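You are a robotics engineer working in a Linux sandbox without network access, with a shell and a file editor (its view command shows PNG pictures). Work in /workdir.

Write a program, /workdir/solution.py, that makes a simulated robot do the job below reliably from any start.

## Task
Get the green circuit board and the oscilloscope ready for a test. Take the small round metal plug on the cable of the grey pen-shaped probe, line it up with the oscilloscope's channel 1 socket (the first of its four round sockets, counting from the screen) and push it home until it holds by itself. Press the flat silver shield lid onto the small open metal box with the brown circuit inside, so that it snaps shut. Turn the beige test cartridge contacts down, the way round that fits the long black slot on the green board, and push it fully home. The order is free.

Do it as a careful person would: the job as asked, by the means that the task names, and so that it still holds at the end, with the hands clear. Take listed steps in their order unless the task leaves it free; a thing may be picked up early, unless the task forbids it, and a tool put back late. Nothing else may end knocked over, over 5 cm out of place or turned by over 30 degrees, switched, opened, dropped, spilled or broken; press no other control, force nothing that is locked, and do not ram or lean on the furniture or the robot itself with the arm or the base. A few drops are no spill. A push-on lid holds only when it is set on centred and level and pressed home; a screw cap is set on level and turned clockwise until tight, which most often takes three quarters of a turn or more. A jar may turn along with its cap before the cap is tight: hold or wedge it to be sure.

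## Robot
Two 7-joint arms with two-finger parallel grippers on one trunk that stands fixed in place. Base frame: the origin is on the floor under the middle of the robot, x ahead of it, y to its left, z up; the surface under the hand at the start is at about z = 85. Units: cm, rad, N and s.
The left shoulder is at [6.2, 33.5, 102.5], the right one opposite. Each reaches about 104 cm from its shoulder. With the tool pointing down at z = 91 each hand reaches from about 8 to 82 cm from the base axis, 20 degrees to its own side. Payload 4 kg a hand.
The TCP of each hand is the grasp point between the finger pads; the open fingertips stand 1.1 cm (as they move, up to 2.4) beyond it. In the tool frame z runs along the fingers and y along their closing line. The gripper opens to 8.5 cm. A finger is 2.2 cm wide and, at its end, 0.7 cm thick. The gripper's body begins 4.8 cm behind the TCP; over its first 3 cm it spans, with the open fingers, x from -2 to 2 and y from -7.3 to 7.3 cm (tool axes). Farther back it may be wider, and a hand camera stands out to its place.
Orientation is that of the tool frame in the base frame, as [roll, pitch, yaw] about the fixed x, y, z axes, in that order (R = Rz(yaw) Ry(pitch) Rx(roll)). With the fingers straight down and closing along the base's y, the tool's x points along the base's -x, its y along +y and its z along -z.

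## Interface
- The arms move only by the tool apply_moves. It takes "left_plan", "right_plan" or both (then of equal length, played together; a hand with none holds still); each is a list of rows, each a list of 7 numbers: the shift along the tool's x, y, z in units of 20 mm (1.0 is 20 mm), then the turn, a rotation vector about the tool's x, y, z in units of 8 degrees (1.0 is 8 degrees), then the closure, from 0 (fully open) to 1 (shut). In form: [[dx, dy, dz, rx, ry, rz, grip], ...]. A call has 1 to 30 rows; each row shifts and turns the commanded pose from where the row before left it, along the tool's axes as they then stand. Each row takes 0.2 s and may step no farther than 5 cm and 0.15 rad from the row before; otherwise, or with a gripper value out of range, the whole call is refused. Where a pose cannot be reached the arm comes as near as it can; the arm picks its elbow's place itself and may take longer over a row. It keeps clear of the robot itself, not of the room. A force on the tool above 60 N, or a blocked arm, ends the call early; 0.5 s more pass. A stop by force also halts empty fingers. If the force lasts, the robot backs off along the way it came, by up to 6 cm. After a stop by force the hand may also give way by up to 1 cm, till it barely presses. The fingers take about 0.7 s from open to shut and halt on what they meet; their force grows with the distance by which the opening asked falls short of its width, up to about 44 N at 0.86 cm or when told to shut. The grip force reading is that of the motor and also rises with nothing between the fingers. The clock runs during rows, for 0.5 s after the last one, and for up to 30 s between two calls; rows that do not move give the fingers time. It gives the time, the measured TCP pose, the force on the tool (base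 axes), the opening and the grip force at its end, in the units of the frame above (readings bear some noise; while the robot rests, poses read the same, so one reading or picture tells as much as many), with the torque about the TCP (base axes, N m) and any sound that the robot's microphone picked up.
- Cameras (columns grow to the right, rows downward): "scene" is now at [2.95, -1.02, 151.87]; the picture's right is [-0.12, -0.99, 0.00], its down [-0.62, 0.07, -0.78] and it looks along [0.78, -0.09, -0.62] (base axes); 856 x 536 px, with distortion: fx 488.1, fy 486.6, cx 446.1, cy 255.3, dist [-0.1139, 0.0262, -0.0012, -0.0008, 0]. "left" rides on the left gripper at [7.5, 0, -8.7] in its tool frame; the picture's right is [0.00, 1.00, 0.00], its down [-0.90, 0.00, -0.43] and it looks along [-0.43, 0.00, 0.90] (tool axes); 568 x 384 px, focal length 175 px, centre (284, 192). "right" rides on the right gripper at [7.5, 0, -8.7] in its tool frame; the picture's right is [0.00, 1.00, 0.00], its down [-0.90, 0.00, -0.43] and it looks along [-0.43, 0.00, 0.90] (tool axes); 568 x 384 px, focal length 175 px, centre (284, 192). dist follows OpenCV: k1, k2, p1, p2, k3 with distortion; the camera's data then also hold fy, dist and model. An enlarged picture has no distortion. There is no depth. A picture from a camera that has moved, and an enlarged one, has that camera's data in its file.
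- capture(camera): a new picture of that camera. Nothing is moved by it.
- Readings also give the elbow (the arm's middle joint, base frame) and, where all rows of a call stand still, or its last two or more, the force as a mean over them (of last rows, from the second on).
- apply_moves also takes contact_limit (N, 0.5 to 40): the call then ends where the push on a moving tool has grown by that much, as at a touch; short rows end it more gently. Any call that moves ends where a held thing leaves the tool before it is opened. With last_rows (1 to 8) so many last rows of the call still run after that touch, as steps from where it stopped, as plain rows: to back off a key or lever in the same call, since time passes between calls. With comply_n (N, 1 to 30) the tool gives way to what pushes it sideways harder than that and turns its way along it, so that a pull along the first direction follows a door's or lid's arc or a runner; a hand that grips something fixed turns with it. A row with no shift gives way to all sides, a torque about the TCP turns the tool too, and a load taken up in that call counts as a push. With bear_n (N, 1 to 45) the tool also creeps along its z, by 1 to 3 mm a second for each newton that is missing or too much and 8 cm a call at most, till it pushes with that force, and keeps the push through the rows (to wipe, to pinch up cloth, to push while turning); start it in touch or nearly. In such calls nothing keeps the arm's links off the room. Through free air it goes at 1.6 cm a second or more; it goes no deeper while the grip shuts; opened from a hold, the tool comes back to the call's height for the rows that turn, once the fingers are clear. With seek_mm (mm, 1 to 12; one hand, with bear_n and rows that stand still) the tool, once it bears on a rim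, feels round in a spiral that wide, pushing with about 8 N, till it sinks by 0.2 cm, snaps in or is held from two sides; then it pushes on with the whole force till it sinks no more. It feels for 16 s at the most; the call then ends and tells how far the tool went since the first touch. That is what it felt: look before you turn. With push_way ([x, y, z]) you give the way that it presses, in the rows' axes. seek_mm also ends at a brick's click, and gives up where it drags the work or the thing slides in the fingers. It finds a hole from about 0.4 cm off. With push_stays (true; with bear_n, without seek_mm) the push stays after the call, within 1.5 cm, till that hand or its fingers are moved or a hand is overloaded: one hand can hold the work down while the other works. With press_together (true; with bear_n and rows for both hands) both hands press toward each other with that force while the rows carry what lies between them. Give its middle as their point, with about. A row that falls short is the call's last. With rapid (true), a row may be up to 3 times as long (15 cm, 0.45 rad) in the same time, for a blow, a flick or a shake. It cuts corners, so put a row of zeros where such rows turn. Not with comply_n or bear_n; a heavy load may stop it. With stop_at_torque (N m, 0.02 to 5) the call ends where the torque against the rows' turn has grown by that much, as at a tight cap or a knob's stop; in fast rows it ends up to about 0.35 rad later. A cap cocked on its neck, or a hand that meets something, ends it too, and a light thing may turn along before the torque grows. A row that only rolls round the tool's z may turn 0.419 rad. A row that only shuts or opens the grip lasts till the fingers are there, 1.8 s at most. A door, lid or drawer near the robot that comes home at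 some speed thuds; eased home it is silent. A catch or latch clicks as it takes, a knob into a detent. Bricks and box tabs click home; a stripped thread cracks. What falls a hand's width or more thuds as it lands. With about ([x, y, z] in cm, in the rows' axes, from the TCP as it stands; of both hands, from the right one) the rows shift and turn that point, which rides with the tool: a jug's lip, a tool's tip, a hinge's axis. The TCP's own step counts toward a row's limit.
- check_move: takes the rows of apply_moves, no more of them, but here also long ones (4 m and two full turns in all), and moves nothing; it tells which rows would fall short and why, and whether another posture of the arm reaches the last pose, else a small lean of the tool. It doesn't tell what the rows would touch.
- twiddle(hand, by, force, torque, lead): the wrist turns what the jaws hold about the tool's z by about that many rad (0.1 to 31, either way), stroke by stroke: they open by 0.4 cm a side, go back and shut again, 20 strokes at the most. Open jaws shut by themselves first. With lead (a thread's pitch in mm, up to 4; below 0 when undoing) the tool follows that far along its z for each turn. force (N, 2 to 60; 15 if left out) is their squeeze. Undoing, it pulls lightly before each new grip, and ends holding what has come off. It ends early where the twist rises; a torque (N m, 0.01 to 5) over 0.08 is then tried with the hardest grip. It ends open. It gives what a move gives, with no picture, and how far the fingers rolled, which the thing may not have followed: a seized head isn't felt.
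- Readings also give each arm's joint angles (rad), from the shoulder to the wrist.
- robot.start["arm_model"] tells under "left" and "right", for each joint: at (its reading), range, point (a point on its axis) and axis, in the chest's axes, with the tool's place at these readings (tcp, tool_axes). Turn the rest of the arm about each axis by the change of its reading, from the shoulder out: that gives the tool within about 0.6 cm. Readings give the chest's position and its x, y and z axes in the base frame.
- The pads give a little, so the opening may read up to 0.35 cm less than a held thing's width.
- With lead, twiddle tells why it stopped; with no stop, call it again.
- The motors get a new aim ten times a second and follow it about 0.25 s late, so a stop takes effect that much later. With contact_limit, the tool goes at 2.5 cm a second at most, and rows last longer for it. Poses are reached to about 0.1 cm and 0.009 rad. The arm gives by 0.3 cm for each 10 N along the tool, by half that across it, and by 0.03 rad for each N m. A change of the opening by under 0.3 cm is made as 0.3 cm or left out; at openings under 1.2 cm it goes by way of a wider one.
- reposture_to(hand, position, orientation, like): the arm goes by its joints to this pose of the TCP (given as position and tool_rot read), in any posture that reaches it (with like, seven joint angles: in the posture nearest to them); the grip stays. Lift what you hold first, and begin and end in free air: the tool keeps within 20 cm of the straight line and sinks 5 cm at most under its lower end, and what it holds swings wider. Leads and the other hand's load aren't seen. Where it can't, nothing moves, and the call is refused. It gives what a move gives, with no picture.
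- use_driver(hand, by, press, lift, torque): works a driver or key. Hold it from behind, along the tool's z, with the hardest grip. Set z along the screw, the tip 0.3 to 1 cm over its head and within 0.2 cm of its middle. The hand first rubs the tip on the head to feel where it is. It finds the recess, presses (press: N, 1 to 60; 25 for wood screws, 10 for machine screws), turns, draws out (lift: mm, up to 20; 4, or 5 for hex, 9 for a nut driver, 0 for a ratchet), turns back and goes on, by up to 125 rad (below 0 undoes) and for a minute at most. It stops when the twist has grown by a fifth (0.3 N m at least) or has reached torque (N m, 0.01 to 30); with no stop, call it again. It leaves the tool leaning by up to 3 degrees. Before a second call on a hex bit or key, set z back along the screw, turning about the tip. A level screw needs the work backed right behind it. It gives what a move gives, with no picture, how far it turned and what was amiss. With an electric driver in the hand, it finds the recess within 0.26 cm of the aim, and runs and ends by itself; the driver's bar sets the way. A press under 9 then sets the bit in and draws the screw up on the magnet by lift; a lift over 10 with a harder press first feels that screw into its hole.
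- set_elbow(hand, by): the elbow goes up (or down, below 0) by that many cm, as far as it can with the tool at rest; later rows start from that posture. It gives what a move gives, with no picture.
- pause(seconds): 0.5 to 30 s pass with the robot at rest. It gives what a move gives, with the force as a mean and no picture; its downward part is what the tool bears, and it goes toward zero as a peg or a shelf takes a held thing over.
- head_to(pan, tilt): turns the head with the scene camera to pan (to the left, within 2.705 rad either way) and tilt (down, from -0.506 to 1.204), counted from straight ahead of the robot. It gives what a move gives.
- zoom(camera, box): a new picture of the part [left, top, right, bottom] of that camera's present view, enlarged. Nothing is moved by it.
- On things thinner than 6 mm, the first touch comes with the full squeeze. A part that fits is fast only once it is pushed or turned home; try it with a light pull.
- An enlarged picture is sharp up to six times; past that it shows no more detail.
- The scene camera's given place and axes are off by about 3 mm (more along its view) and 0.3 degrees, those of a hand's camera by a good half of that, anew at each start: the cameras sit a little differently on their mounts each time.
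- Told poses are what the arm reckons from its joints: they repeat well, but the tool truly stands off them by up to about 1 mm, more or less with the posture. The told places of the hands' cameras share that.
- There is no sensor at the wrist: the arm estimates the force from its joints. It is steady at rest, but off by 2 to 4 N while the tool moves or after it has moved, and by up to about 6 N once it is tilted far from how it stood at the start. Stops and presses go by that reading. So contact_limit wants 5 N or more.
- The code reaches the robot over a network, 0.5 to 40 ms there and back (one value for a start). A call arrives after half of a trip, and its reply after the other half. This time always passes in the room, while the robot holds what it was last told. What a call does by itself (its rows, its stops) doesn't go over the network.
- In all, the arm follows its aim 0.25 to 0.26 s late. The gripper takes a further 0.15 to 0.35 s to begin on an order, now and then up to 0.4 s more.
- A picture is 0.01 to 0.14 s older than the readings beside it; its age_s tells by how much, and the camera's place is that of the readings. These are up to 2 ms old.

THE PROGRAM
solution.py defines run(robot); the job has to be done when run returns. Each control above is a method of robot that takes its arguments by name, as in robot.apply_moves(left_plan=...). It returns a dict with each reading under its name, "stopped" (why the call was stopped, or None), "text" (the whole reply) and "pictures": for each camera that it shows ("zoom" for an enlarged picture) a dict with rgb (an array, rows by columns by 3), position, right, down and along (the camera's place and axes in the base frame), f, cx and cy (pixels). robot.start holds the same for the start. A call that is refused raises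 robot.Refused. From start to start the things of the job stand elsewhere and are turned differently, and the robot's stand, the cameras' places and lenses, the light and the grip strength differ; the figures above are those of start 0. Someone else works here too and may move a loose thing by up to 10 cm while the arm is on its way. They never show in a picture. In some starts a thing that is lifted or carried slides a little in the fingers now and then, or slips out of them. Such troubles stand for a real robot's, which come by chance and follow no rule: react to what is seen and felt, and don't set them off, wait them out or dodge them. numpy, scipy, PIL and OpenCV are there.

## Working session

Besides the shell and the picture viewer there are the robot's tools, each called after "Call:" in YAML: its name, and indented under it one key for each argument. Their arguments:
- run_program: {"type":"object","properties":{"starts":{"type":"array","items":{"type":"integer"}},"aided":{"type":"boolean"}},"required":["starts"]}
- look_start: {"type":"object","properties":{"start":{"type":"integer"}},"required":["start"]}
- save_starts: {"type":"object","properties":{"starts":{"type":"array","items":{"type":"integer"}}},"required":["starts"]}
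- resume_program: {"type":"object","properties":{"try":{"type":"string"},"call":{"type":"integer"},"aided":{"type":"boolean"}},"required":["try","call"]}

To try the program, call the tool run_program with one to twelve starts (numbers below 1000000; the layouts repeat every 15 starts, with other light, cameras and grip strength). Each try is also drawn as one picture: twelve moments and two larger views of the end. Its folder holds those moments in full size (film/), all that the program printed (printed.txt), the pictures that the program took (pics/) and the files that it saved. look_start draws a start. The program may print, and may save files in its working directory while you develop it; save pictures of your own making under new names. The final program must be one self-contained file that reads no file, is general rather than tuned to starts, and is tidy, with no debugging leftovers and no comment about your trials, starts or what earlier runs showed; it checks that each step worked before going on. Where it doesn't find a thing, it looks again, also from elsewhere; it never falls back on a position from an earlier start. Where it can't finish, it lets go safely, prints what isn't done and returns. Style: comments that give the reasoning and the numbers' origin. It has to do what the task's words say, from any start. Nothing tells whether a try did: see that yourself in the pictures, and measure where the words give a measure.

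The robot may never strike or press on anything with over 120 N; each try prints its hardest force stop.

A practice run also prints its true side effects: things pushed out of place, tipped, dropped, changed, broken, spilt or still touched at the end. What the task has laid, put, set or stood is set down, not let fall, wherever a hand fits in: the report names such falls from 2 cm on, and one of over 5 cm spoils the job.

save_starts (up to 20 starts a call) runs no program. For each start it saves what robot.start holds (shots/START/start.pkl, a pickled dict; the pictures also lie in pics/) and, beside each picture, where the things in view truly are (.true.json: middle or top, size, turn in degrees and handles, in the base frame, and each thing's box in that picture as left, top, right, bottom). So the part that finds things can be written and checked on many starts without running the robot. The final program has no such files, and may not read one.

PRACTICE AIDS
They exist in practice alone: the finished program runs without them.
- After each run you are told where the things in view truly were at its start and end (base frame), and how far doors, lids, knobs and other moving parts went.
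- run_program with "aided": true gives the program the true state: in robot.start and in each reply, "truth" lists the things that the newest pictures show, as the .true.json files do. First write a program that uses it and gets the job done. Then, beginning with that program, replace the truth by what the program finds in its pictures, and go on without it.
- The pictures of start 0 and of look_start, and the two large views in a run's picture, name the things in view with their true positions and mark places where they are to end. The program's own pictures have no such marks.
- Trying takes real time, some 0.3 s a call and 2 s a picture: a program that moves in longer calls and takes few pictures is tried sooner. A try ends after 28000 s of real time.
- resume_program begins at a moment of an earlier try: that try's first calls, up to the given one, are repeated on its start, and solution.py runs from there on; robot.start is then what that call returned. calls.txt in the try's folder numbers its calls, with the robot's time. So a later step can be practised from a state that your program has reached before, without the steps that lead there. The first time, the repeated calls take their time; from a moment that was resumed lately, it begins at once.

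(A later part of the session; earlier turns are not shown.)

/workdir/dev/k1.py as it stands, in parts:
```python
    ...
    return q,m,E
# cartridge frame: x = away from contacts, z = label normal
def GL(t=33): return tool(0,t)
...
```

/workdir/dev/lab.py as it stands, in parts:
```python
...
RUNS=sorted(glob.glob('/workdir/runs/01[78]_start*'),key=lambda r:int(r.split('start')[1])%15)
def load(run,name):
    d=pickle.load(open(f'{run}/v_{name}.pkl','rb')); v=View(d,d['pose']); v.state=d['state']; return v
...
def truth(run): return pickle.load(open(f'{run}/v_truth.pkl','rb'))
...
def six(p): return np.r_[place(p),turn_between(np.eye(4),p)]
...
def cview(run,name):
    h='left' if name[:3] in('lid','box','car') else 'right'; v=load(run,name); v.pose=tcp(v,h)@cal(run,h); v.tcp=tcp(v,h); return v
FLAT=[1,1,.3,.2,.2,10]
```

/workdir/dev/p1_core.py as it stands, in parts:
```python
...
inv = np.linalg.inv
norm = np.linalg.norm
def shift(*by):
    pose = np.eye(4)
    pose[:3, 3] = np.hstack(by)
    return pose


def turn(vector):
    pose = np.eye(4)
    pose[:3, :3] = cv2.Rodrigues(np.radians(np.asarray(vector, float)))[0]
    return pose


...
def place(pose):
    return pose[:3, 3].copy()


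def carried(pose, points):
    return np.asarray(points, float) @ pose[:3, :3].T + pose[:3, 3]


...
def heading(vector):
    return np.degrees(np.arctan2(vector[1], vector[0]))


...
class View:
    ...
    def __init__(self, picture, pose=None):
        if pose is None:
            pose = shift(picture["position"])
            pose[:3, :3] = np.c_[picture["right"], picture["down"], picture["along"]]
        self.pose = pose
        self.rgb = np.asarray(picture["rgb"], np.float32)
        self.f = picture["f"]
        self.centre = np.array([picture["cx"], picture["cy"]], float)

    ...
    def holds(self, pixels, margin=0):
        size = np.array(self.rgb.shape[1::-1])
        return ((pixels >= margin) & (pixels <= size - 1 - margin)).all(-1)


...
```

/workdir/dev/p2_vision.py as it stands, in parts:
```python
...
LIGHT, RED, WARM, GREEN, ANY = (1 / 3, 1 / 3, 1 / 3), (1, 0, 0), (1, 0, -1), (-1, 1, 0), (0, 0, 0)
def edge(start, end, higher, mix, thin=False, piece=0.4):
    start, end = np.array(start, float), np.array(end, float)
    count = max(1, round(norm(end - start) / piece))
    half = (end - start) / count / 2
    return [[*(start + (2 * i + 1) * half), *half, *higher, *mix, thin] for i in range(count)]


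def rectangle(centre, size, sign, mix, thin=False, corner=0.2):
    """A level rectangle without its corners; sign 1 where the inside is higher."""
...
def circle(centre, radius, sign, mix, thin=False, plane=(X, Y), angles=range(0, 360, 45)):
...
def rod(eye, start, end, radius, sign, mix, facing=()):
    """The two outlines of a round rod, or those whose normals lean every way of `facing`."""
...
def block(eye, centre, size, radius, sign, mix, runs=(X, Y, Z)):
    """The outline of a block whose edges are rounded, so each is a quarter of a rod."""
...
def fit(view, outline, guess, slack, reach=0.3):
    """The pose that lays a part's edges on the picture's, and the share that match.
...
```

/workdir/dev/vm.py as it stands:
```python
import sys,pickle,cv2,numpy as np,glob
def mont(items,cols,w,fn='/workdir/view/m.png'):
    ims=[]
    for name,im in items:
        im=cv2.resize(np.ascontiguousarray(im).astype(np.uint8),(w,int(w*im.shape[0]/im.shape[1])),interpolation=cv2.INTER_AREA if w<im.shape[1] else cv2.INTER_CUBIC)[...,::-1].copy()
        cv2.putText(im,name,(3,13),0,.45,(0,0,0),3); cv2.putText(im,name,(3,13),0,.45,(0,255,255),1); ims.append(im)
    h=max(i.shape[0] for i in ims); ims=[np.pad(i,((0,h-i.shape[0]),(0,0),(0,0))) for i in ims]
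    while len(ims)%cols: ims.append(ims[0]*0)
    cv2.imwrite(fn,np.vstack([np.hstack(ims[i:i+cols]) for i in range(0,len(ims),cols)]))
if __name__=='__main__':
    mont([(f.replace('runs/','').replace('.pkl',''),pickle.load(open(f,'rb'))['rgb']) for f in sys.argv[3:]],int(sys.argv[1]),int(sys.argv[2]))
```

```bash
cd /workdir; cat >> dev/p2_vision.py <<'EOF'


def lid_edges(eye):
    """From the middle of the top face, x along the length; two holes tell its ends apart."""
    return (rectangle((0, 0, 0), (7.36, 5.62), 1, RED)
            + circle((1.19, -1.8, 0), 0.2, -1, RED) + circle((0, 1.8, 0), 0.2, -1, RED))


def box_edges(eye):
    """From the middle of the bright rim, x toward the lime connector."""
    return rectangle((0, 0, 0), (7.11, 5.37), 1, LIGHT, thin=True)


def cartridge_edges(eye):
    """From the middle of the body, x away from the contacts, z out of the label."""
    pieces = block(eye, (0, 0, 0), (5.8, 7.2, 1.4), 0.22, 1, ANY)
    if eye[2] > 3:   # the label's face shows
        pieces += rectangle((0.81, 0, 0.7), (1.38, 5.18), -1, LIGHT)
        pieces += rectangle((-1.5, 0, 0.7), (2.0, 6.0), 1, BLUE)
    return pieces


def slot_edges(eye):
    """From the middle of the mouth, y along it, x away from the gold edge."""
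    pieces = block(eye, (0, 0, -0.745), (0.88, 4.45, 1.49), 0.02, -1, GREEN, runs=[Y])
    for end in (Y, -Y):   # the ears with their brass eyelets
        pieces += circle(2.678 * end - 0.65 * Z, 0.166, 1, RED, thin=True)
        pieces += edge(2.99 * end + (-0.3, 0, -0.65), 2.99 * end + (0.3, 0, -0.65), end, GREEN, piece=0.2)
    return pieces


def socket_edges(eye):
    """From the mouth of socket 1, x into the panel: insulators, tubes and coloured rings."""
    pieces = []
    for mouth in np.arange(4)[:, None] * (0, -3.4, 0.046):
        pieces += circle(mouth, 0.23, 1, LIGHT, plane=(Y, Z))
        pieces += rod(eye, mouth + 0.1 * X, mouth + 0.9 * X, 0.483, 1, ANY)
        pieces += circle(mouth + 1.55 * X, 0.854, 1, ANY, plane=(Y, Z), angles=range(0, 181, 20))
    return pieces


def plug_edges(eye):
    """From the middle of the dark body, x toward the metal barrel with its groove."""
    return (block(eye, (0, 0, 0), (2.71, 1.49, 1.49), 0.15, 1, ANY, runs=[X, Y])
            + edge((-1.355, -0.6, 0.6), (-1.355, 0.6, 0.6), X, LIGHT)
            + rod(eye, 1.5 * X, 2.9 * X, 0.72, 1, ANY)
            + circle(2.97 * X, 0.72, 1, ANY, plane=(Y, Z), angles=range(30, 151, 15))
            + circle(1.65 * X, 0.72, 1, DARK, thin=True, plane=(Y, Z), angles=range(45, 136, 15)))


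# ---------------------------------------------------------------------------
# Finding: a part's coloured patches are searched for in the bench's plane
# ---------------------------------------------------------------------------

def colour(hue=(0, 360), saturation=(0, 1), value=(0, 1), wanted=True):
    """A test on an HSV picture. The ranges leave room for light and colour cast."""
    def test(hsv):
        inside = (hsv[..., 0] - hue[0]) % 360 <= hue[1] - hue[0]
        for channel, (low, high) in ((1, saturation), (2, value)):
            inside &= (low <= hsv[..., channel]) & (hsv[..., channel] <= high)
        return (inside == wanted).astype(np.float32)
    return test


def border(size, height, test):
    """Four patches just outside a level rectangle."""
    x, y = np.array(size) / 2 + 0.3
    return [(test, (side * x, 0, height), (0.5, size[1])) for side in (1, -1)] + [
        (test, (0, side * y, height), (size[0], 0.5)) for side in (1, -1)]


def search(views, part, centre, reach, step, yaws, passed=()):
    """The best pose of a part that rests on the bench, and its score.

    The score is the geometric mean of how much of each patch has its colour, so
    a thing has to show them all. Places in `passed` are left out.
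    """
    radius = int(max(norm(np.abs(at[:2]) + np.array(size) / 2) for _, at, size in part.patches) / step) + 1
    near = step * np.stack(np.mgrid[-radius:radius + 1, -radius:radius + 1], -1)
    counts = (np.array(reach) / step).astype(int) + radius
    cells = centre[:2] + step * np.stack(np.mgrid[-counts[0]:counts[0] + 1, -counts[1]:counts[1] + 1], -1)
    maps = []
    for test, at, _ in part.patches:
        points = np.dstack([cells, np.full(cells.shape[:2], part.height + at[2])])
        shown = count = 0
        for view in views:
            pixels = view.pixels(points).astype(np.float32)
            blur = 0.4 * step * view.f / (view.pose[2, 3] - part.height + 5)
            mask = cv2.GaussianBlur(test(view.hsv), (0, 0), blur)
            shown = shown + view.holds(pixels) * cv2.remap(mask, pixels, None, cv2.INTER_LINEAR)
            count = count + view.holds(pixels)
        maps.append((shown / np.maximum(count, 1)).astype(np.float32))
    cells = cells[radius:-radius, radius:-radius]
    allowed = np.all([norm(cells - spot[:2], axis=2) > 3 for spot in passed], axis=0)
    best = (-1, None)
    for yaw in yaws:
        local = near @ turn(yaw * Z)[:2, :2]
        score = 0
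        for shown, (_, at, size) in zip(maps, part.patches):
            patch = np.clip((np.array(size) / 2 - abs(local - at[:2])) / step + 0.5, 0, 1).prod(2)
            share = cv2.matchTemplate(shown, (patch / patch.sum()).astype(np.float32), cv2.TM_CCORR)
            score = score + np.log(np.maximum(share, 0.01)) / len(maps)
        score = np.exp(score) * allowed
        cell = np.unravel_index(score.argmax(), score.shape)
        if score[cell] > best[0]:
            best = (score[cell], shift(cells[cell], part.height) @ turn(yaw * Z))
    return best[::-1]


def locate(views, part, centre, reach, passed=()):
    """Search coarsely at every heading, then finely; None if nothing looks like the part."""
    pose, _ = search(views, part, centre, reach, 0.3, range(0, 360, 10), passed)
    pose, score = search(views, part, place(pose), (0.8, 0.8), 0.1, heading(pose[:, 0]) + np.arange(-10, 11, 2))
    return pose, score


class Part:
    def __init__(self, name, edges, height, least, patches):
        self.name, self.edges = name, edges
        self.height = height     # of its frame when it rests on the bench
        self.least = least       # the lowest score of its patches that counts as found
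        self.patches = patches   # colour test, middle, size


GREY, NOT_GREY = (colour(saturation=(0, 0.27), value=(0.3, 1), wanted=w) for w in (True, False))
SLATE, NOT_SLATE = (colour(saturation=(0, 0.25), value=(0, 0.45), wanted=w) for w in (True, False))
BROWN, NOT_BROWN = (colour((10, 45), (0.6, 1), (0, 0.6), wanted=w) for w in (True, False))
LACQUER, NOT_LACQUER = (colour((130, 180), (0.25, 1), (0.25, 1), wanted=w) for w in (True, False))
BLACK = colour(value=(0, 0.22))
BEIGE = colour((28, 60), (0.2, 0.47), (0.3, 1))
SCARLET = colour((-15, 12), (0.35, 1), (0.15, 1))
LIME = colour((60, 110), (0.35, 1), (0.15, 1))

LID = Part("lid", lid_edges, 85.6, 0, [(GREY, (0, 0, 0), (7.2, 5.5)), *border((7.4, 5.6), 0, NOT_GREY)])
BOX = Part("box", box_edges, 87.39, 0, [
    (BROWN, (0, 0, 0), (7.0, 5.2)), (LIME, (2.55, 0.1, -0.7), (0.4, 3.0)),
    (SCARLET, (-0.55, 1.65, -0.7), (0.6, 0.6)), *border((7.2, 5.4), 0, NOT_BROWN)])
CARTRIDGE = Part("cartridge", cartridge_edges, 85.9, 0, [
    (BEIGE, (2.2, 0, 0.7), (1.3, 7.0)), (BLACK, (0.8, 0, 0.7), (1.4, 5.2)),
    (GREY, (-1.5, 0, 0.7), (2.0, 6.0)), (colour((35, 170), (0.25, 1)), (-3.7, 0, 0.1), (1.1, 3.3))])
SLOT = Part("slot", slot_edges, 87.17, 0, [
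    (NOT_LACQUER, (0, 0, -0.3), (0.9, 5.8)), (colour(value=(0, 0.5)), (0, 0, 0), (0.9, 4.4)),
    (SLATE, (-2.1, 0, -1.05), (1.5, 5.0)), (colour((35, 65), (0.25, 0.7), (0.3, 1)), (-5.25, 0, -1.5), (1.1, 7.2)),
    (LACQUER, (-3.8, 0, -1.5), (1.6, 5.0)), (LACQUER, (2.6, 0.5, -1.5), (2.0, 4.0))])
SOCKET = Part("socket", socket_edges, 88.25, 0, [
    (colour((12, 35), (0.35, 1), (0.2, 1)), (1.4, 0, 0.6), (0.5, 1.2)), (SCARLET, (1.4, -6.8, 0.7), (0.5, 1.2)),
    (colour((70, 130), (0.2, 1)), (1.4, -10.2, 0.7), (0.5, 1.2)),
    (BLACK, (1.2, 4, 4.5), (1.0, 6.0)), (GREY, (1.2, -5, 2.2), (0.8, 10.0))])
PLUG = Part("plug", plug_edges, 85.73, 0, [
    (SLATE, (0, 0, 0.6), (2.7, 1.4)), (colour(saturation=(0, 0.35), value=(0.25, 1)), (2.2, 0, 0.5), (1.4, 1.2)),
    (colour(value=(0, 0.3)), (-2.2, 0, 0), (1.2, 0.4)), (colour(saturation=(0.3, 1)), (3.8, 0, 0.5), (0.7, 1.4)),
    *[(colour(saturation=(0.3, 1)), (x, side * y, 0.5), (length, 0.5))
      for side in (1, -1) for x, y, length in ((0.8, 1.3, 4.0), (-3.8, 0.9, 2.0))]])
EOF
sed -i 's/^LIGHT, RED, WARM, GREEN, ANY = .*/LIGHT, DARK = np.full(3, 1 \/ 3), np.full(3, -1 \/ 3)\nRED, BLUE, WARM, GREEN, ANY = (1, 0, 0), (0, 0, 1), (1, 0, -1), (-1, 1, 0), (0, 0, 0)/' dev/p2_vision.py
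sed -i 's/^        self.f = picture\["f"\]/        self.hsv = cv2.cvtColor(cv2.GaussianBlur(self.rgb, (0, 0), 0.7) \/ 255, cv2.COLOR_RGB2HSV).clip(0, (360, 1, 1))\n&/' dev/p1_core.py
cat > dev/f7.py <<'EOF'
exec(open('/workdir/dev/lab.py').read())
PARTS=dict(lid=(LID,turn(90*Z)),box=(BOX,shift(0,.29,0)),cart=(CARTRIDGE,np.eye(4)),slot=(SLOT,np.eye(4)),sock=(SOCKET,np.eye(4)),plug=(PLUG,np.eye(4)))
for n in sys.argv[2:]:
    part,pre=PARTS[n]
    for r in RUNS:
        g=truth(r)[n]@pre; t0=time.process_time()
        if sys.argv[1]=='head':
            tiles=[load(r,f'tile{i}') for i in range(6)]
            p,s=locate(tiles,part,np.array([66,0,0]),(32,75)); t=time.process_time()-t0
            p2,s2=locate(tiles,part,np.array([66,0,0]),(32,75),[place(p)+d for d in (0,2*X,-2*X,2*Y,-2*Y)])
            print(n,r[-10:],six(inv(g)@p)[[0,1,5]].round(1),'score %.2f'%s,'next %.2f'%s2,place(p2)[:2].round(0),'%.1fs'%t)
        else:
            v=cview(r,n+'_a'); p,s=locate([v],part,place(g),(10,10)); t=time.process_time()-t0
            f,q=fit(v,part.edges,p,FLAT,.3)
            print(n,r[-10:],six(inv(f)@p)[[0,1,5]].round(2),'score %.2f'%s,six(inv(g)@f)[[0,1,2,5]].round(2),'q %.2f'%q,'%.1fs'%t)
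EOF
(python3 dev/f7.py hand lid box cart slot sock plug > /tmp/hand.txt &  python3 dev/f7.py head lid box cart > /tmp/head.txt; wait); cat /tmp/hand.txt /tmp/head.txt
```

```text
lid 18_start15 [ 0.01 -0.02  0.11] score 0.98 [ 0.09 -0.08  0.13 -0.11] q 1.00 0.3s
lid 18_start16 [-0.04  0.   -0.13] score 1.00 [ 0.24  0.1  -0.17  0.13] q 1.00 0.2s
lid 18_start17 [ 0.02 -0.02  0.11] score 1.00 [ 0.09  0.02  0.03 -0.11] q 0.97 0.2s
lid 017_start3 [-0.05  0.    0.1 ] score 1.00 [ 0.05 -0.   -0.04 -0.1 ] q 1.00 0.2s
lid 017_start4 [-0.01 -0.02  0.01] score 0.99 [ 0.01 -0.08  0.12 -0.01] q 1.00 0.2s
lid 18_start20 [ 0.03  0.03 -0.02] score 1.00 [ 0.17 -0.03  0.04  0.02] q 0.96 0.2s
lid 18_start21 [ 0.   -0.03  0.15] score 0.99 [ 0.1   0.03  0.06 -0.15] q 1.00 0.2s
lid 18_start22 [-0.01  0.03 -0.22] score 1.00 [ 0.01  0.07 -0.04  0.22] q 1.00 0.2s
lid 017_start8 [-0.02  0.01  0.12] score 1.00 [ 0.12 -0.01 -0.03 -0.12] q 1.00 0.2s
lid 18_start24 [0.05 0.04 0.05] score 1.00 [ 0.05  0.06 -0.06 -0.05] q 1.00 0.2s
lid 17_start10 [-0.02 -0.02  0.21] score 1.00 [ 0.02  0.02 -0.07 -0.21] q 1.00 0.2s
lid 18_start26 [0.04 0.03 0.05] score 1.00 [ 0.16 -0.03  0.03 -0.05] q 1.00 0.2s
lid 18_start27 [ 0.05 -0.02  0.16] score 1.00 [ 0.05  0.02 -0.02 -0.16] q 1.00 0.3s
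lid 18_start28 [0.01 0.   0.02] score 1.00 [ 0.09 -0.    0.   -0.02] q 1.00 0.2s
lid 18_start29 [ 0.03 -0.   -0.02] score 1.00 [ 0.07  0.   -0.04  0.02] q 1.00 0.2s
box 18_start15 [0.1  0.12 2.63] score 0.93 [0.03 0.07 0.16 0.37] q 0.90 0.2s
box 18_start16 [-0.    0.15  1.72] score 0.92 [-0.08 -0.2  -0.11  0.28] q 0.93 0.2s
box 18_start17 [0.   0.13 2.35] score 0.91 [ 0.    0.07 -0.03 -0.35] q 0.93 0.2s
box 017_start3 [0.01 0.21 0.39] score 0.91 [ 0.02 -0.01  0.01 -0.39] q 0.90 0.2s
box 017_start4 [ 0.08 -0.03  2.3 ] score 0.91 [ 0.01  0.13  0.08 -0.3 ] q 0.55 0.2s
box 18_start20 [0.06 0.21 2.21] score 0.92 [-0.05 -0.07  0.01 -0.21] q 0.91 0.2s
box 18_start21 [-0.    0.16  3.06] score 0.92 [-0.01  0.04 -0.01 -0.06] q 0.91 0.2s
box 18_start22 [0.05 0.1  3.04] score 0.92 [-0.    0.12 -0.05 -0.04] q 0.95 0.2s
box 017_start8 [0.22 0.08 6.01] score 0.28 [ 2.91  2.56 -0.26 22.99] q 0.41 0.2s
box 18_start24 [0.04 0.11 1.67] score 0.92 [-0.05  0.03 -0.06  0.33] q 0.91 0.2s
box 17_start10 [0.09 0.17 2.31] score 0.91 [ 0.06 -0.   -0.   -0.31] q 0.95 0.2s
box 18_start26 [0.05 0.19 2.  ] score 0.92 [0.   0.   0.03 0.  ] q 0.93 0.2s
box 18_start27 [-0.02  0.11  1.36] score 0.92 [-0.04 -0.03 -0.02 -0.36] q 0.86 0.2s
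box 18_start28 [0.07 0.09 3.01] score 0.92 [ 0.04  0.    0.02 -0.01] q 0.93 0.2s
box 18_start29 [0.02 0.13 0.68] score 0.90 [ 0.03 -0.   -0.01  0.32] q 0.86 0.2s
cart 18_start15 [ 0.08 -0.05  0.06] score 0.93 [ 0.12  0.15  0.18 -0.06] q 0.91 0.1s
cart 18_start16 [-0.07  0.03 -0.23] score 0.94 [-0.03  0.27 -0.19  0.23] q 0.91 0.1s
cart 18_start17 [0.03 0.01 0.08] score 0.96 [ 0.07  0.09  0.01 -0.08] q 0.91 0.1s
cart 017_start3 [0.02 0.04 0.08] score 0.95 [ 0.08  0.06 -0.01 -0.08] q 0.92 0.1s
cart 017_start4 [ 0.06 -0.02 -0.1 ] score 0.97 [0.14 0.02 0.16 0.1 ] q 0.92 0.1s
cart 18_start20 [ 0.02  0.04 -0.  ] score 0.96 [0.08 0.26 0.07 0.  ] q 0.90 0.1s
cart 18_start21 [ 0.   -0.02  0.02] score 0.95 [-0.    0.12 -0.07 -0.02] q 0.91 0.1s
cart 18_start22 [-0.    0.05 -0.09] score 0.95 [ 0.   -0.05 -0.08  0.09] q 0.91 0.1s
cart 017_start8 [ 0.02 -0.01 -0.04] score 0.95 [0.08 0.21 0.   0.04] q 0.91 0.1s
cart 18_start24 [-0.04  0.04 -0.06] score 0.95 [ 0.04  0.06 -0.06  0.06] q 0.91 0.1s
cart 17_start10 [0.03 0.05 0.08] score 0.92 [ 0.07  0.05 -0.01 -0.08] q 0.93 0.1s
cart 18_start26 [ 0.03 -0.03 -0.04] score 0.95 [0.07 0.13 0.01 0.04] q 0.91 0.1s
cart 18_start27 [0.04 0.02 0.08] score 0.95 [ 0.06  0.08 -0.01 -0.08] q 0.91 0.1s
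cart 18_start28 [0.01 0.02 0.03] score 0.96 [ 0.09  0.08  0.02 -0.03] q 0.91 0.1s
cart 18_start29 [ 0.03 -0.03  0.06] score 0.95 [ 0.07  0.03 -0.04 -0.06] q 0.92 0.1s
slot 18_start15 [-0.06  0.02 -0.51] score 0.91 [ 0.07  0.08  0.01 -1.49] q 1.00 0.3s
slot 18_start16 [-0.02  0.    0.94] score 0.89 [ 0.12 -0.    0.08 -0.94] q 1.00 0.3s
slot 18_start17 [-0.07  0.04  0.85] score 0.93 [ 0.07  0.06  0.05 -0.85] q 1.00 0.3s
slot 017_start3 [-0.12  0.06  1.  ] score 0.91 [ 0.02  0.04  0.02 -1.  ] q 1.00 0.3s
slot 017_start4 [-0.03  0.08  0.97] score 0.83 [-0.05  0.13  0.07 -0.97] q 0.98 0.3s
slot 18_start20 [-0.09  0.04  1.03] score 0.92 [ 0.09  0.05  0.08 -1.03] q 1.00 0.3s
slot 18_start21 [-0.06  0.05  0.94] score 0.92 [ 0.06  0.05  0.09 -0.94] q 1.00 0.3s
slot 18_start22 [-0.03  0.06  0.94] score 0.90 [ 0.02  0.14  0.01 -0.94] q 0.95 0.3s
slot 017_start8 [-0.03  0.1   0.92] score 0.91 [ 0.02  0.1   0.02 -0.92] q 1.00 0.3s
slot 18_start24 [-0.03  0.03  0.77] score 0.90 [ 0.03  0.07  0.07 -0.77] q 1.00 0.3s
slot 17_start10 [-0.06  0.04  0.96] score 0.91 [ 0.06  0.06  0.03 -0.96] q 1.00 0.3s
slot 18_start26 [-0.04  0.07  0.03] score 0.91 [ 0.04  0.03  0.03 -1.03] q 1.00 0.3s
slot 18_start27 [-0.07  0.1   0.8 ] score 0.91 [-0.03  0.1  -0.03 -0.8 ] q 1.00 0.3s
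slot 18_start28 [-0.11  0.06 -0.41] score 0.86 [ 0.02  0.15  0.04 -1.59] q 0.98 0.3s
slot 18_start29 [-0.12  0.08  1.31] score 0.92 [ 0.03  0.13  0.   -1.31] q 0.98 0.3s
sock 18_start15 [0.02 0.05 0.2 ] score 0.73 [-0.02 -0.05 -0.23 -0.2 ] q 0.98 0.5s
sock 18_start16 [ 0.19 -0.1   0.14] score 0.74 [ 0.01 -0.   -0.06 -0.14] q 0.98 0.5s
sock 18_start17 [0.08 0.01 0.2 ] score 0.73 [-0.08 -0.01 -0.19 -0.2 ] q 0.98 0.5s
sock 017_start3 [0.08 0.02 0.23] score 0.70 [-0.08 -0.02 -0.21 -0.23] q 0.98 0.5s
sock 017_start4 [ 0.12 -0.    0.23] score 0.73 [-0.02 -0.1  -0.09 -0.23] q 0.98 0.5s
sock 18_start20 [ 0.13 -0.01  0.13] score 0.73 [-0.03  0.01 -0.08 -0.13] q 0.99 0.5s
sock 18_start21 [0.11 0.01 0.24] score 0.76 [-0.01 -0.11 -0.19 -0.24] q 0.98 0.5s
sock 18_start22 [ 0.09 -0.02  0.12] score 0.73 [-0.09  0.02 -0.22 -0.12] q 0.98 0.4s
sock 017_start8 [ 0.06 -0.06  0.27] score 0.71 [-0.06 -0.04 -0.18 -0.27] q 0.99 0.5s
sock 18_start24 [0.01 0.01 0.27] score 0.72 [-0.11 -0.01 -0.24 -0.27] q 0.97 0.5s
sock 17_start10 [0.02 0.01 0.16] score 0.72 [-0.02 -0.01 -0.2  -0.16] q 0.99 0.5s
sock 18_start26 [-0.    0.03  0.26] score 0.70 [-0.1  -0.03 -0.22 -0.26] q 0.98 0.4s
sock 18_start27 [-0.04  0.08  0.17] score 0.69 [-0.16  0.02 -0.3  -0.17] q 0.98 0.5s
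sock 18_start28 [ 0.13 -0.04  0.36] score 0.73 [-0.03 -0.16 -0.1  -0.36] q 0.98 0.5s
sock 18_start29 [ 0.08 -0.01  0.28] score 0.70 [-0.08  0.01 -0.17 -0.28] q 0.98 0.5s
plug 18_start15 [-0.1  -0.08  4.18] score 0.98 [-0.2  -0.12 -0.24 -0.18] q 0.72 0.2s
plug 18_start16 [-0.03 -0.02  3.9 ] score 0.97 [-0.07 -0.18 -0.04  0.1 ] q 0.86 0.2s
plug 18_start17 [0.14 0.04 2.08] score 0.94 [-0.14 -0.04  0.02 -0.08] q 0.88 0.2s
plug 017_start3 [ 0.11 -0.    2.05] score 0.98 [-0.21  0.    0.13 -0.05] q 0.84 0.2s
plug 017_start4 [0.02 0.02 2.26] score 0.98 [-0.12 -0.12 -0.05 -0.26] q 0.86 0.2s
plug 18_start20 [ 0.05 -0.04  2.06] score 0.97 [-0.15 -0.06 -0.05 -0.06] q 0.91 0.2s
plug 18_start21 [0.15 0.01 1.98] score 0.97 [-0.25 -0.11  0.14  0.02] q 0.91 0.2s
plug 18_start22 [-0.02 -0.03  2.1 ] score 0.98 [-0.08  0.03  0.   -0.1 ] q 0.86 0.2s
plug 017_start8 [0.1  0.   1.98] score 0.98 [-0.1  -0.    0.06  0.02] q 0.86 0.2s
plug 18_start24 [0.12 0.01 1.78] score 0.97 [-0.12 -0.01  0.16  0.22] q 0.81 0.2s
plug 17_start10 [-0.02  0.02  1.9 ] score 0.97 [-0.08 -0.02 -0.07  0.1 ] q 0.86 0.2s
plug 18_start26 [-0.07 -0.07  4.23] score 0.98 [-0.13 -0.03 -0.18 -0.23] q 0.77 0.2s
plug 18_start27 [-0.05 -0.06  3.84] score 0.98 [-0.05  0.06 -0.05  0.16] q 0.79 0.2s
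plug 18_start28 [-0.11 -0.09  4.03] score 0.98 [-0.09 -0.01 -0.14 -0.03] q 0.79 0.2s
plug 18_start29 [0.15 0.03 1.96] score 0.97 [-0.25 -0.03  0.1   0.04] q 0.84 0.2s
lid 18_start15 [-0.3  0.2  0. ] score 0.97 next 0.85 [ 51. -15.] 1.1s
lid 18_start16 [ 0.8 -0.1  0. ] score 0.93 next 0.81 [ 52. -14.] 1.3s
lid 18_start17 [-0.4  0.4  0. ] score 0.96 next 0.83 [ 50. -20.] 1.2s
lid 017_start3 [0.1 1.  0. ] score 0.98 next 0.83 [ 51. -14.] 1.1s
lid 017_start4 [-0.   0.5  0. ] score 0.98 next 0.84 [ 51. -14.] 1.2s
lid 18_start20 [-0.   0.2  0. ] score 0.95 next 0.86 [ 51. -20.] 1.1s
lid 18_start21 [-0.1  0.4  0. ] score 0.98 next 0.84 [ 51. -14.] 1.1s
lid 18_start22 [ 0.2 -0.4  0. ] score 0.94 next 0.86 [ 51. -15.] 1.2s
lid 017_start8 [-0.   0.7  0. ] score 0.97 next 0.86 [74. 71.] 1.2s
lid 18_start24 [-0.5  0.3  0. ] score 0.94 next 0.83 [ 51. -15.] 1.1s
lid 17_start10 [-0.6  0.6  0. ] score 0.99 next 0.84 [ 51. -10.] 1.2s
lid 18_start26 [-0.3  1.   0. ] score 0.99 next 0.83 [50. -9.] 1.1s
lid 18_start27 [-0.2  0.5  0. ] score 0.98 next 0.85 [ 51. -14.] 1.1s
lid 18_start28 [-0.2  0.1  0. ] score 0.94 next 0.84 [ 51. -15.] 1.2s
lid 18_start29 [0.2 0.2 0. ] score 0.97 next 0.85 [ 51. -14.] 1.1s
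box 18_start15 [-0.2 -0.2  3. ] score 0.83 next 0.40 [ 56. -67.] 1.5s
box 18_start16 [-0.6 -0.2  2. ] score 0.85 next 0.42 [ 50. -69.] 1.6s
box 18_start17 [-0.4 -0.4  4. ] score 0.83 next 0.43 [ 53. -68.] 1.6s
box 017_start3 [-0.3 -0.5  0. ] score 0.85 next 0.43 [ 49. -69.] 1.6s
box 017_start4 [-0.2  0.2  2. ] score 0.82 next 0.41 [ 49. -69.] 1.5s
box 18_start20 [ 0.1 -0.  -4. ] score 0.82 next 0.44 [ 55. -72.] 1.4s
box 18_start21 [-0.3 -0.   3. ] score 0.85 next 0.44 [ 55. -67.] 1.6s
box 18_start22 [-0.2 -0.4 -3. ] score 0.85 next 0.46 [57. 14.] 1.6s
box 017_start8 [ 0.2 -0.3  1. ] score 0.86 next 0.41 [ 53. -72.] 1.6s
box 18_start24 [-0.7 -0.1  4. ] score 0.82 next 0.41 [ 49. -69.] 1.6s
box 17_start10 [ 0.3 -0.6 -0. ] score 0.82 next 0.41 [ 48. -64.] 1.6s
box 18_start26 [ 0.6  0.3 -4. ] score 0.81 next 0.41 [ 48. -64.] 1.6s
box 18_start27 [-0.   0.3 -5. ] score 0.86 next 0.43 [ 55. -67.] 1.6s
box 18_start28 [-0.1 -0.1  3. ] score 0.84 next 0.43 [ 49. -70.] 1.6s
box 18_start29 [-0.1 -0.1 -7. ] score 0.85 next 0.43 [ 56. -67.] 1.6s
cart 18_start15 [-0.1 -0.3  0. ] score 0.93 next 0.51 [ 84. -33.] 0.9s
cart 18_start16 [0.5 0.9 0. ] score 0.92 next 0.53 [ 86. -32.] 0.9s
cart 18_start17 [-0.1 -0.5  0. ] score 0.91 next 0.52 [ 84. -75.] 0.9s
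cart 017_start3 [-1.1 -0.1  0. ] score 0.89 next 0.48 [ 83. -69.] 0.9s
cart 017_start4 [-0.4  0.   0. ] score 0.90 next 0.50 [ 84. -32.] 0.9s
cart 18_start20 [-0.2 -0.1  0. ] score 0.91 next 0.51 [ 84. -75.] 0.8s
cart 18_start21 [-0.2 -0.2  0. ] score 0.92 next 0.51 [ 84. -69.] 0.8s
cart 18_start22 [0.7 0.3 0. ] score 0.91 next 0.40 [60. 12.] 0.8s
cart 017_start8 [-0.6 -0.1  0. ] score 0.89 next 0.37 [ 96. -18.] 0.8s
cart 18_start24 [-0.1 -0.6  0. ] score 0.91 next 0.37 [ 83. -73.] 0.8s
cart 17_start10 [-0.5 -0.8  0. ] score 0.92 next 0.49 [ 84. -27.] 1.0s
cart 18_start26 [-0.9 -0.4  0. ] score 0.90 next 0.51 [ 83. -64.] 0.9s
cart 18_start27 [-0.4 -0.2  0. ] score 0.92 next 0.48 [ 84. -69.] 1.0s
cart 18_start28 [-0.  -0.2  0. ] score 0.90 next 0.50 [ 84. -68.] 1.0s
cart 18_start29 [-0.   0.3  0. ] score 0.91 next 0.41 [ 85. -70.] 0.9s
```

```bash
cd /workdir; (python3 dev/f7.py head slot plug > /tmp/a.txt &  python3 dev/f7.py head sock > /tmp/b.txt; wait); cat /tmp/a.txt /tmp/b.txt
cat > dev/f8.py <<'EOF'
exec(open('/workdir/dev/lab.py').read())
acc={0:[],1:[]}
for r in RUNS:
    if r.endswith('t8'): continue
    v=cview(r,'box_b'); f,q=fit(v,box_edges,truth(r)['box']@shift(0,.29,0),FLAT,.25)
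    gx,gy=np.meshgrid(np.arange(-4.5,4.5,.02),np.arange(3.5,-3.5,-.02)); uv=v.pixels(carried(f,np.stack([gx,gy,0*gx-.7],-1))).astype(np.float32)
    acc[int(carried(inv(f),place(v.pose))[1]>0)].append(cv2.remap(v.rgb,uv,None,1)); print(q,end=' ')
it=[]
for k in acc:
    im=np.mean(acc[k],0)*1.5
    for a in range(-4,5):
        for b in range(-3,4): cv2.circle(im,(int((a+4.5)*50),int((3.5-b)*50)),2,(255,0,255),-1)
    it.append(('',im.clip(0,255)))
mont(it,2,800)
EOF
python3 dev/f8.py
```

```text
slot 18_start15 [-0.3 -0.  -2. ] score 0.88 next 0.52 [51.  7.] 1.7s
slot 18_start16 [0.3 0.7 0. ] score 0.85 next 0.54 [60.  1.] 1.8s
slot 18_start17 [-0.4 -0.1  0. ] score 0.88 next 0.56 [60.  4.] 1.6s
slot 017_start3 [-0.7  0.5  0. ] score 0.87 next 0.57 [59.  9.] 1.6s
slot 017_start4 [0.1 0.8 0. ] score 0.86 next 0.52 [72.  1.] 1.6s
slot 18_start20 [-0.2  0.2  0. ] score 0.86 next 0.55 [60.  4.] 1.6s
slot 18_start21 [-0.4  0.2  0. ] score 0.88 next 0.56 [60.  9.] 1.7s
slot 18_start22 [0.3 0.2 0. ] score 0.86 next 0.53 [60.  9.] 1.7s
slot 017_start8 [-0.5  0.4  0. ] score 0.86 next 0.51 [60. -0.] 1.7s
slot 18_start24 [-0.4 -0.1  0. ] score 0.86 next 0.52 [60.  9.] 1.6s
slot 17_start10 [-0.6 -0.1  0. ] score 0.87 next 0.54 [59.  5.] 1.7s
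slot 18_start26 [-0.8  0.2 -1. ] score 0.88 next 0.55 [62. 12.] 1.8s
slot 18_start27 [-0.4  0.2  0. ] score 0.88 next 0.57 [60.  9.] 1.8s
slot 18_start28 [-0.1  0.5 -2. ] score 0.87 next 0.53 [76. -1.] 1.7s
slot 18_start29 [-0.1  0.4 -0. ] score 0.87 next 0.56 [62.  8.] 1.6s
plug 18_start15 [-0.6  0.1  2. ] score 0.98 next 0.87 [92. 28.] 1.8s
plug 18_start16 [0.7 0.3 0. ] score 0.97 next 0.82 [93. 29.] 1.9s
plug 18_start17 [-0.8  0.1  0. ] score 0.97 next 0.87 [92. 23.] 1.8s
plug 017_start3 [-0.7  1.1  2. ] score 0.95 next 0.88 [92. 29.] 1.8s
plug 017_start4 [-0.5  0.6  2. ] score 0.98 next 0.87 [92. 29.] 1.9s
plug 18_start20 [-0.5  0.3  2. ] score 0.96 next 0.90 [92. 24.] 1.8s
plug 18_start21 [-0.6  0.4  2. ] score 0.96 next 0.90 [92. 29.] 1.8s
plug 18_start22 [ 0.2 -0.1  2. ] score 0.98 next 0.93 [ 64. -67.] 1.8s
plug 017_start8 [-0.8  0.9  0. ] score 0.97 next 0.88 [92. 19.] 1.9s
plug 18_start24 [-0.8  0.2  0. ] score 0.97 next 0.86 [92. 28.] 2.0s
plug 17_start10 [-1.   0.4  2. ] score 0.97 next 0.88 [92. 33.] 1.9s
plug 18_start26 [-0.9  0.9  2. ] score 0.97 next 0.88 [92. 34.] 1.9s
plug 18_start27 [-0.7  0.5  2. ] score 0.95 next 0.90 [92. 29.] 1.9s
plug 18_start28 [-0.3  0.1  0. ] score 0.98 next 0.87 [93. 28.] 1.9s
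plug 18_start29 [-0.1  0.4  2. ] score 0.96 next 0.89 [93. 29.] 1.9s
sock 18_start15 [-0.3 -0.3  0. ] score 0.86 next 0.27 [ 80. -25.] 2.0s
sock 18_start16 [0.7 0.5 0. ] score 0.78 next 0.29 [ 91. -24.] 1.9s
sock 18_start17 [-0.5 -0.4  0. ] score 0.86 next 0.30 [ 89. -30.] 1.8s
sock 017_start3 [-1.   0.4  0. ] score 0.74 next 0.30 [ 89. -24.] 1.8s
sock 017_start4 [-0.5  0.2  0. ] score 0.83 next 0.31 [ 90. -24.] 1.7s
sock 18_start20 [-0.2 -0.1  0. ] score 0.87 next 0.29 [ 90. -30.] 2.0s
sock 18_start21 [-0.5 -0.1  0. ] score 0.86 next 0.29 [ 90. -25.] 2.0s
sock 18_start22 [ 0.5 -0.1  0. ] score 0.88 next 0.32 [ 91. -26.] 2.0s
sock 017_start8 [-0.8  0.1  0. ] score 0.85 next 0.33 [ 89. -34.] 2.0s
sock 18_start24 [-0.5 -0.4  0. ] score 0.79 next 0.33 [ 90. -26.] 2.0s
sock 17_start10 [-0.9 -0.4  0. ] score 0.81 next 0.32 [ 89. -20.] 2.1s
sock 18_start26 [-1.1  0.1  0. ] score 0.83 next 0.30 [ 89. -20.] 2.0s
sock 18_start27 [-0.5 -0.1  0. ] score 0.86 next 0.29 [ 90. -25.] 2.0s
sock 18_start28 [-0.2 -0.2  0. ] score 0.83 next 0.29 [76. 55.] 2.0s
sock 18_start29 [-0.   0.2  0. ] score 0.87 next 0.31 [ 68. -61.] 2.0s
0.9137931034482759 0.9482758620689655 0.9137931034482759 0.9482758620689655 0.896551724137931 0.9655172413793104 0.9137931034482759 0.9310344827586207 0.896551724137931 0.9482758620689655 0.9655172413793104 0.9137931034482759 0.9482758620689655 0.8793103448275862 
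```

View /workdir/view/m.png

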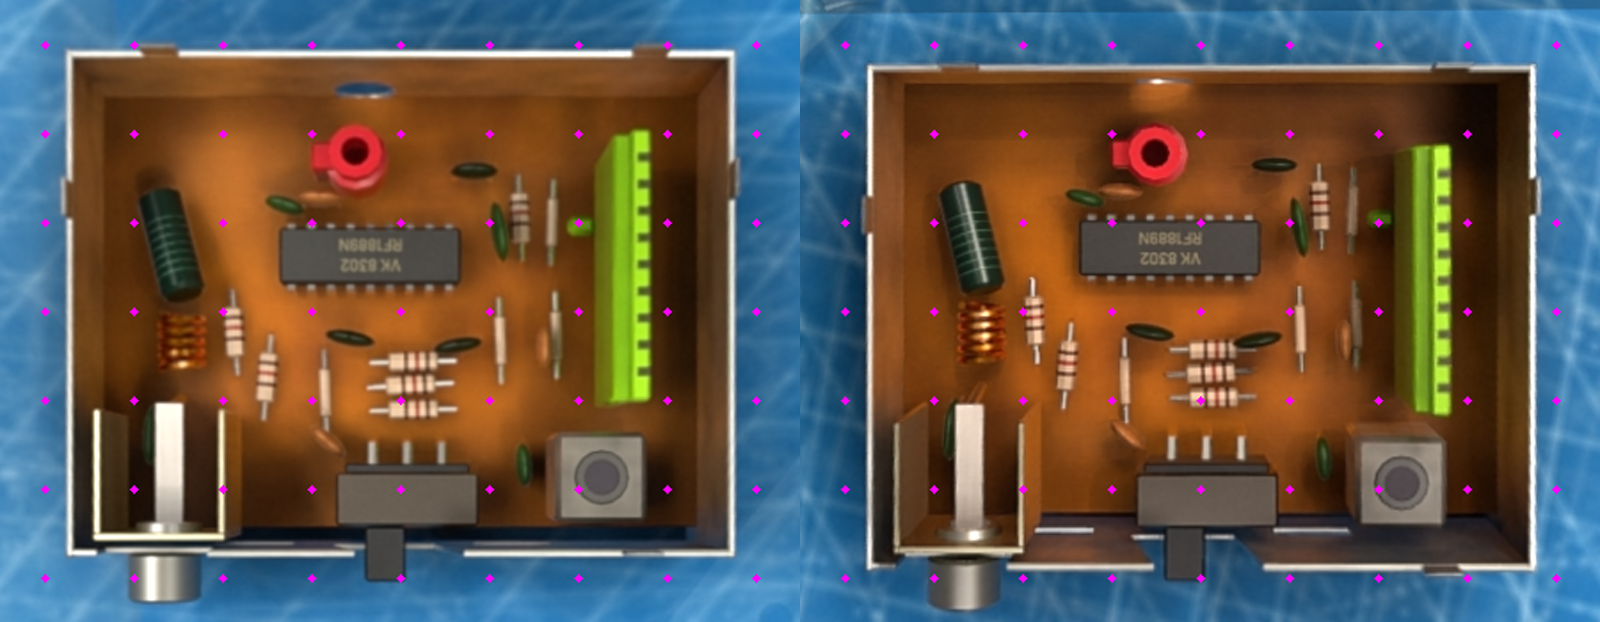

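```bash
cd /workdir; python3 - <<'EOF'
s=open('dev/p2_vision.py').read()
s=s.replace("(LIME, (2.55, 0.1, -0.7), (0.4, 3.0)),","(LIME, (2.57, 0.45, -0.5), (0.45, 3.0)),").replace("(SCARLET, (-0.55, 1.65, -0.7), (0.6, 0.6))","(SCARLET, (-0.52, 1.78, -0.7), (0.7, 0.7))")
i=s.index('PLUG = Part')
s=s[:i]+'''PLUG = Part("plug", plug_edges, 85.73, 0, [
    (SLATE, (0, 0, 0.6), (2.7, 1.4)), (colour(saturation=(0, 0.35), value=(0.3, 1)), (2.2, 0, 0.5), (1.4, 1.3)),
    (colour(value=(0, 0.3)), (-2.0, 0, 0), (1.2, 0.5)), (BENCH, (3.6, 0, 0.5), (0.7, 1.4)),
    *[(BENCH, (x, side * y, z), (length, 0.4))
      for side in (1, -1) for x, y, z, length in ((1.5, 1.2, 0.6, 3.0), (-3.8, 0.55, -0.3, 1.6))]])
'''
s=s.replace("BLACK = colour","BENCH = colour((15, 215), (0.3, 1))   # wood or mat\nBLACK = colour")
open('dev/p2_vision.py','w').write(s)
EOF
(python3 dev/f7.py head plug > /tmp/a.txt &  python3 dev/f7.py hand box plug > /tmp/b.txt; wait); cat /tmp/a.txt /tmp/b.txt
```

```text
plug 18_start15 [-0.6  0.1  2. ] score 0.97 next 0.85 [64. 13.] 2.1s
plug 18_start16 [0.7 0.3 2. ] score 0.94 next 0.82 [61.  6.] 2.0s
plug 18_start17 [-0.8  0.2  0. ] score 0.93 next 0.81 [75.  8.] 2.0s
plug 017_start3 [-0.7  1.1  4. ] score 0.93 next 0.82 [ 67. -61.] 1.8s
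plug 017_start4 [-0.5  0.6  4. ] score 0.95 next 0.84 [69.  4.] 1.9s
plug 18_start20 [-0.5  0.3  2. ] score 0.92 next 0.82 [75.  8.] 2.0s
plug 18_start21 [-0.6  0.5  4. ] score 0.92 next 0.81 [75. 14.] 1.9s
plug 18_start22 [ 0.2 -0.1  2. ] score 0.97 next 0.82 [76. 14.] 1.9s
plug 017_start8 [-0.7  0.8  2. ] score 0.96 next 0.82 [75.  4.] 1.7s
plug 18_start24 [-0.8  0.1  2. ] score 0.96 next 0.81 [75. 13.] 2.0s
plug 17_start10 [-0.9  0.4  4. ] score 0.93 next 0.80 [60. 10.] 1.9s
plug 18_start26 [-0.9  0.9  2. ] score 0.94 next 0.81 [78. 16.] 1.9s
plug 18_start27 [-0.7  0.5  4. ] score 0.92 next 0.80 [75. 14.] 1.9s
plug 18_start28 [-0.3  0.1  2. ] score 0.95 next 0.83 [65.  2.] 1.9s
plug 18_start29 [-0.1  0.4  4. ] score 0.93 next 0.81 [77. 13.] 2.0s
box 18_start15 [-0.01  0.03  0.63] score 0.92 [0.03 0.07 0.16 0.37] q 0.90 0.4s
box 18_start16 [-0.04  0.02 -0.28] score 0.90 [-0.08 -0.2  -0.11  0.28] q 0.93 0.3s
box 18_start17 [-0.1  -0.07 -1.65] score 0.90 [ 0.    0.07 -0.03 -0.35] q 0.93 0.3s
box 017_start3 [-0.02  0.01  0.39] score 0.90 [ 0.02 -0.01  0.01 -0.39] q 0.90 0.3s
box 017_start4 [-0.01 -0.04  0.35] score 0.90 [ 0.01 -0.06  0.07 -0.35] q 0.91 0.3s
box 18_start20 [-0.02  0.    0.21] score 0.91 [-0.05 -0.07  0.01 -0.21] q 0.91 0.3s
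box 18_start21 [-0.09 -0.04 -0.94] score 0.91 [-0.01  0.04 -0.01 -0.06] q 0.91 0.3s
box 18_start22 [-0.07 -0.06 -0.96] score 0.91 [-0.    0.12 -0.05 -0.04] q 0.95 0.3s
box 017_start8 [-0.17 -0.29 -8.13] score 0.29 [ 2.76  2.9  -0.27 23.13] q 0.34 0.3s
box 18_start24 [-0.09 -0.05 -0.33] score 0.92 [-0.05  0.03 -0.06  0.33] q 0.91 0.3s
box 17_start10 [-0.06  0.   -1.69] score 0.89 [ 0.06 -0.   -0.   -0.31] q 0.95 0.3s
box 18_start26 [-0. -0. -0.] score 0.90 [0.   0.   0.03 0.  ] q 0.93 0.3s
box 18_start27 [-0.05 -0.02 -0.64] score 0.91 [-0.04 -0.03 -0.02 -0.36] q 0.86 0.3s
box 18_start28 [-0.04 -0.    1.01] score 0.91 [ 0.04  0.    0.02 -0.01] q 0.93 0.3s
box 18_start29 [-0.03  0.    0.68] score 0.89 [ 0.03 -0.   -0.01  0.32] q 0.86 0.3s
plug 18_start15 [-0.1   0.02  2.18] score 0.96 [-0.2  -0.12 -0.24 -0.18] q 0.72 0.3s
plug 18_start16 [-0.03 -0.02  1.9 ] score 0.96 [-0.07 -0.18 -0.04  0.1 ] q 0.86 0.3s
plug 18_start17 [0.04 0.04 2.08] score 0.90 [-0.14 -0.04  0.02 -0.08] q 0.88 0.3s
plug 017_start3 [ 0.11 -0.    2.05] score 0.96 [-0.21  0.    0.13 -0.05] q 0.84 0.3s
plug 017_start4 [0.02 0.02 2.26] score 0.94 [-0.12 -0.12 -0.05 -0.26] q 0.86 0.3s
plug 18_start20 [ 0.05 -0.04  2.06] score 0.93 [-0.15 -0.06 -0.05 -0.06] q 0.91 0.3s
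plug 18_start21 [0.15 0.01 1.98] score 0.92 [-0.25 -0.11  0.14  0.02] q 0.91 0.3s
plug 18_start22 [ 0.08 -0.03  2.1 ] score 0.96 [-0.08  0.03  0.   -0.1 ] q 0.86 0.3s
plug 017_start8 [0.1  0.   1.98] score 0.96 [-0.1  -0.    0.06  0.02] q 0.86 0.3s
plug 18_start24 [0.12 0.01 1.78] score 0.91 [-0.12 -0.01  0.16  0.22] q 0.81 0.3s
plug 17_start10 [0.08 0.02 1.9 ] score 0.94 [-0.08 -0.02 -0.07  0.1 ] q 0.86 0.3s
plug 18_start26 [-0.07  0.03  2.23] score 0.93 [-0.13 -0.03 -0.18 -0.23] q 0.77 0.3s
plug 18_start27 [0.05 0.04 1.84] score 0.96 [-0.05  0.06 -0.05  0.16] q 0.79 0.3s
plug 18_start28 [-0.01  0.01  2.03] score 0.95 [-0.09 -0.01 -0.14 -0.03] q 0.79 0.3s
plug 18_start29 [0.15 0.03 1.96] score 0.91 [-0.25 -0.03  0.1   0.04] q 0.84 0.3s
```

```bash
cd /workdir; python3 -c "
import json
d=json.load(open('shots/0/pics/000_scene.true.json'))
d=d if isinstance(d,list) else d.get('things',d)
for t in d: print(t['name'],t.get('centre'),t.get('size'),t.get('foot_top_z'))
"; ls runs/011_start0; tail -5 runs/011_start0/calls.txt | cut -c1-300; grep -h -i "heard" -r runs/0*/printed.txt | head -5; cat dev/e9.py | tail -25
```

```text
probe plug [71.3, -54.0, 85.7] [1.5, 1.5, 4.4] [85.0, 86.5]
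oscilloscope [96.7, 7.8, 94.3] [31.2, 18.7, 13.7] [85.0, 103.7]
modulator box [64.5, 37.0, 86.4] [7.1, 6.0, 2.3] [85.2, 87.5]
circuit board [57.8, 4.2, 86.3] [19.9, 25.4, 2.1] [85.2, 87.3]
scrap tin [48.5, -14.0, 87.0] [7.6, 7.6, 4.0] [85.0, 89.0]
reset button [48.4, -4.1, 86.7] None None
board power switch [47.0, 10.9, 87.3] None None
calls.txt
film
film.png
pics
printed.txt
solution.py
x_pushed.pkl
x_pushed.png
x_top.pkl
x_top.png
x_top2.pkl
x_top2.png
50 85.6 s apply_moves
51 86.9 s apply_moves
52 88.2 s apply_moves
53 88.2 s zoom
54 89.4 s apply_moves
bear30 l p[64.474 37.154 88.88 ] F[-9.7, -0.5, 29.7] T[-0.05, 0.42, -0.05] o7.35 g27.3 time: 55.5 | left_mean force: [-8.83, -0.48, 26.43] | right_mean force: [-0.99, -0.4, -1.46] | heard: snap
x1.35 err [0.74 0.   0.24] [ 0.229 -0.71   0.111] r p[87.48   5.842 90.31 ] F[-15.9, -2.4, -1.2] T[-0.41, -0.11, -0.46] o1.48 g43.8 time: 85.6 | left_mean force: [1.3, 0.38, 22.48] | left_still pressing with: 35 | right_mean force: [-15.85, -2.52, -1.13] | heard: snap
x1.10 err [-0.02 -0.03 -0.67] [-0.355  0.455 -0.725] r p[51.1    2.542 93.26 ] F[2.1, 0.1, 17.6] T[0.14, -0.44, -0.23] o1.4 g43.5 time: 77.3 | left_mean force: [-2.67, -1.28, -2.45] | right_mean force: [2.07, 0.21, 17.45] | heard: snap
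def run(robot):
    b = B3(robot); h = 'right'; b.grip[h] = 1
    R = tool(0, 45); sock = np.array([89.95, 5.87, 88.42]); RL = tool(-25, 52)
    b.go('left', [72, 28, 100], tool(120, -30)); b.go('left', [70, 28, 108], tool(0, 20), grip=1)
    b.go('left', [92.5, 9.5, 107], RL, still=1)
    b.cap('left', 'top')
    b.go('left', [92.5, 9.5, 101], RL, step=.4, contact_limit=6)
    b.still('left', 3, 'hold', bear_n=35, push_way=[float(v) for v in RL.T @ [0, 0, -1]], push_stays=True)
    b.cap('left', 'top2')
    p0 = b.pose(h)[0]; b.cmd[h] = b.pose(h)
    for x in np.arange(.3, 1.7, .15):
        b.go(h, p0+[x, 0, 0], R, step=.1, still=2, tag='x%.2f' % x)
        if b.last['right_wrist_force'][0] < -33: break
    look(b, h, sock-[1, 0, 0], 7, 'pushed')
    b.cmd[h] = b.pose(h); p0 = b.pose(h)[0]
    b.go(h, p0, R, step=.1, still=2, tag='x')
```

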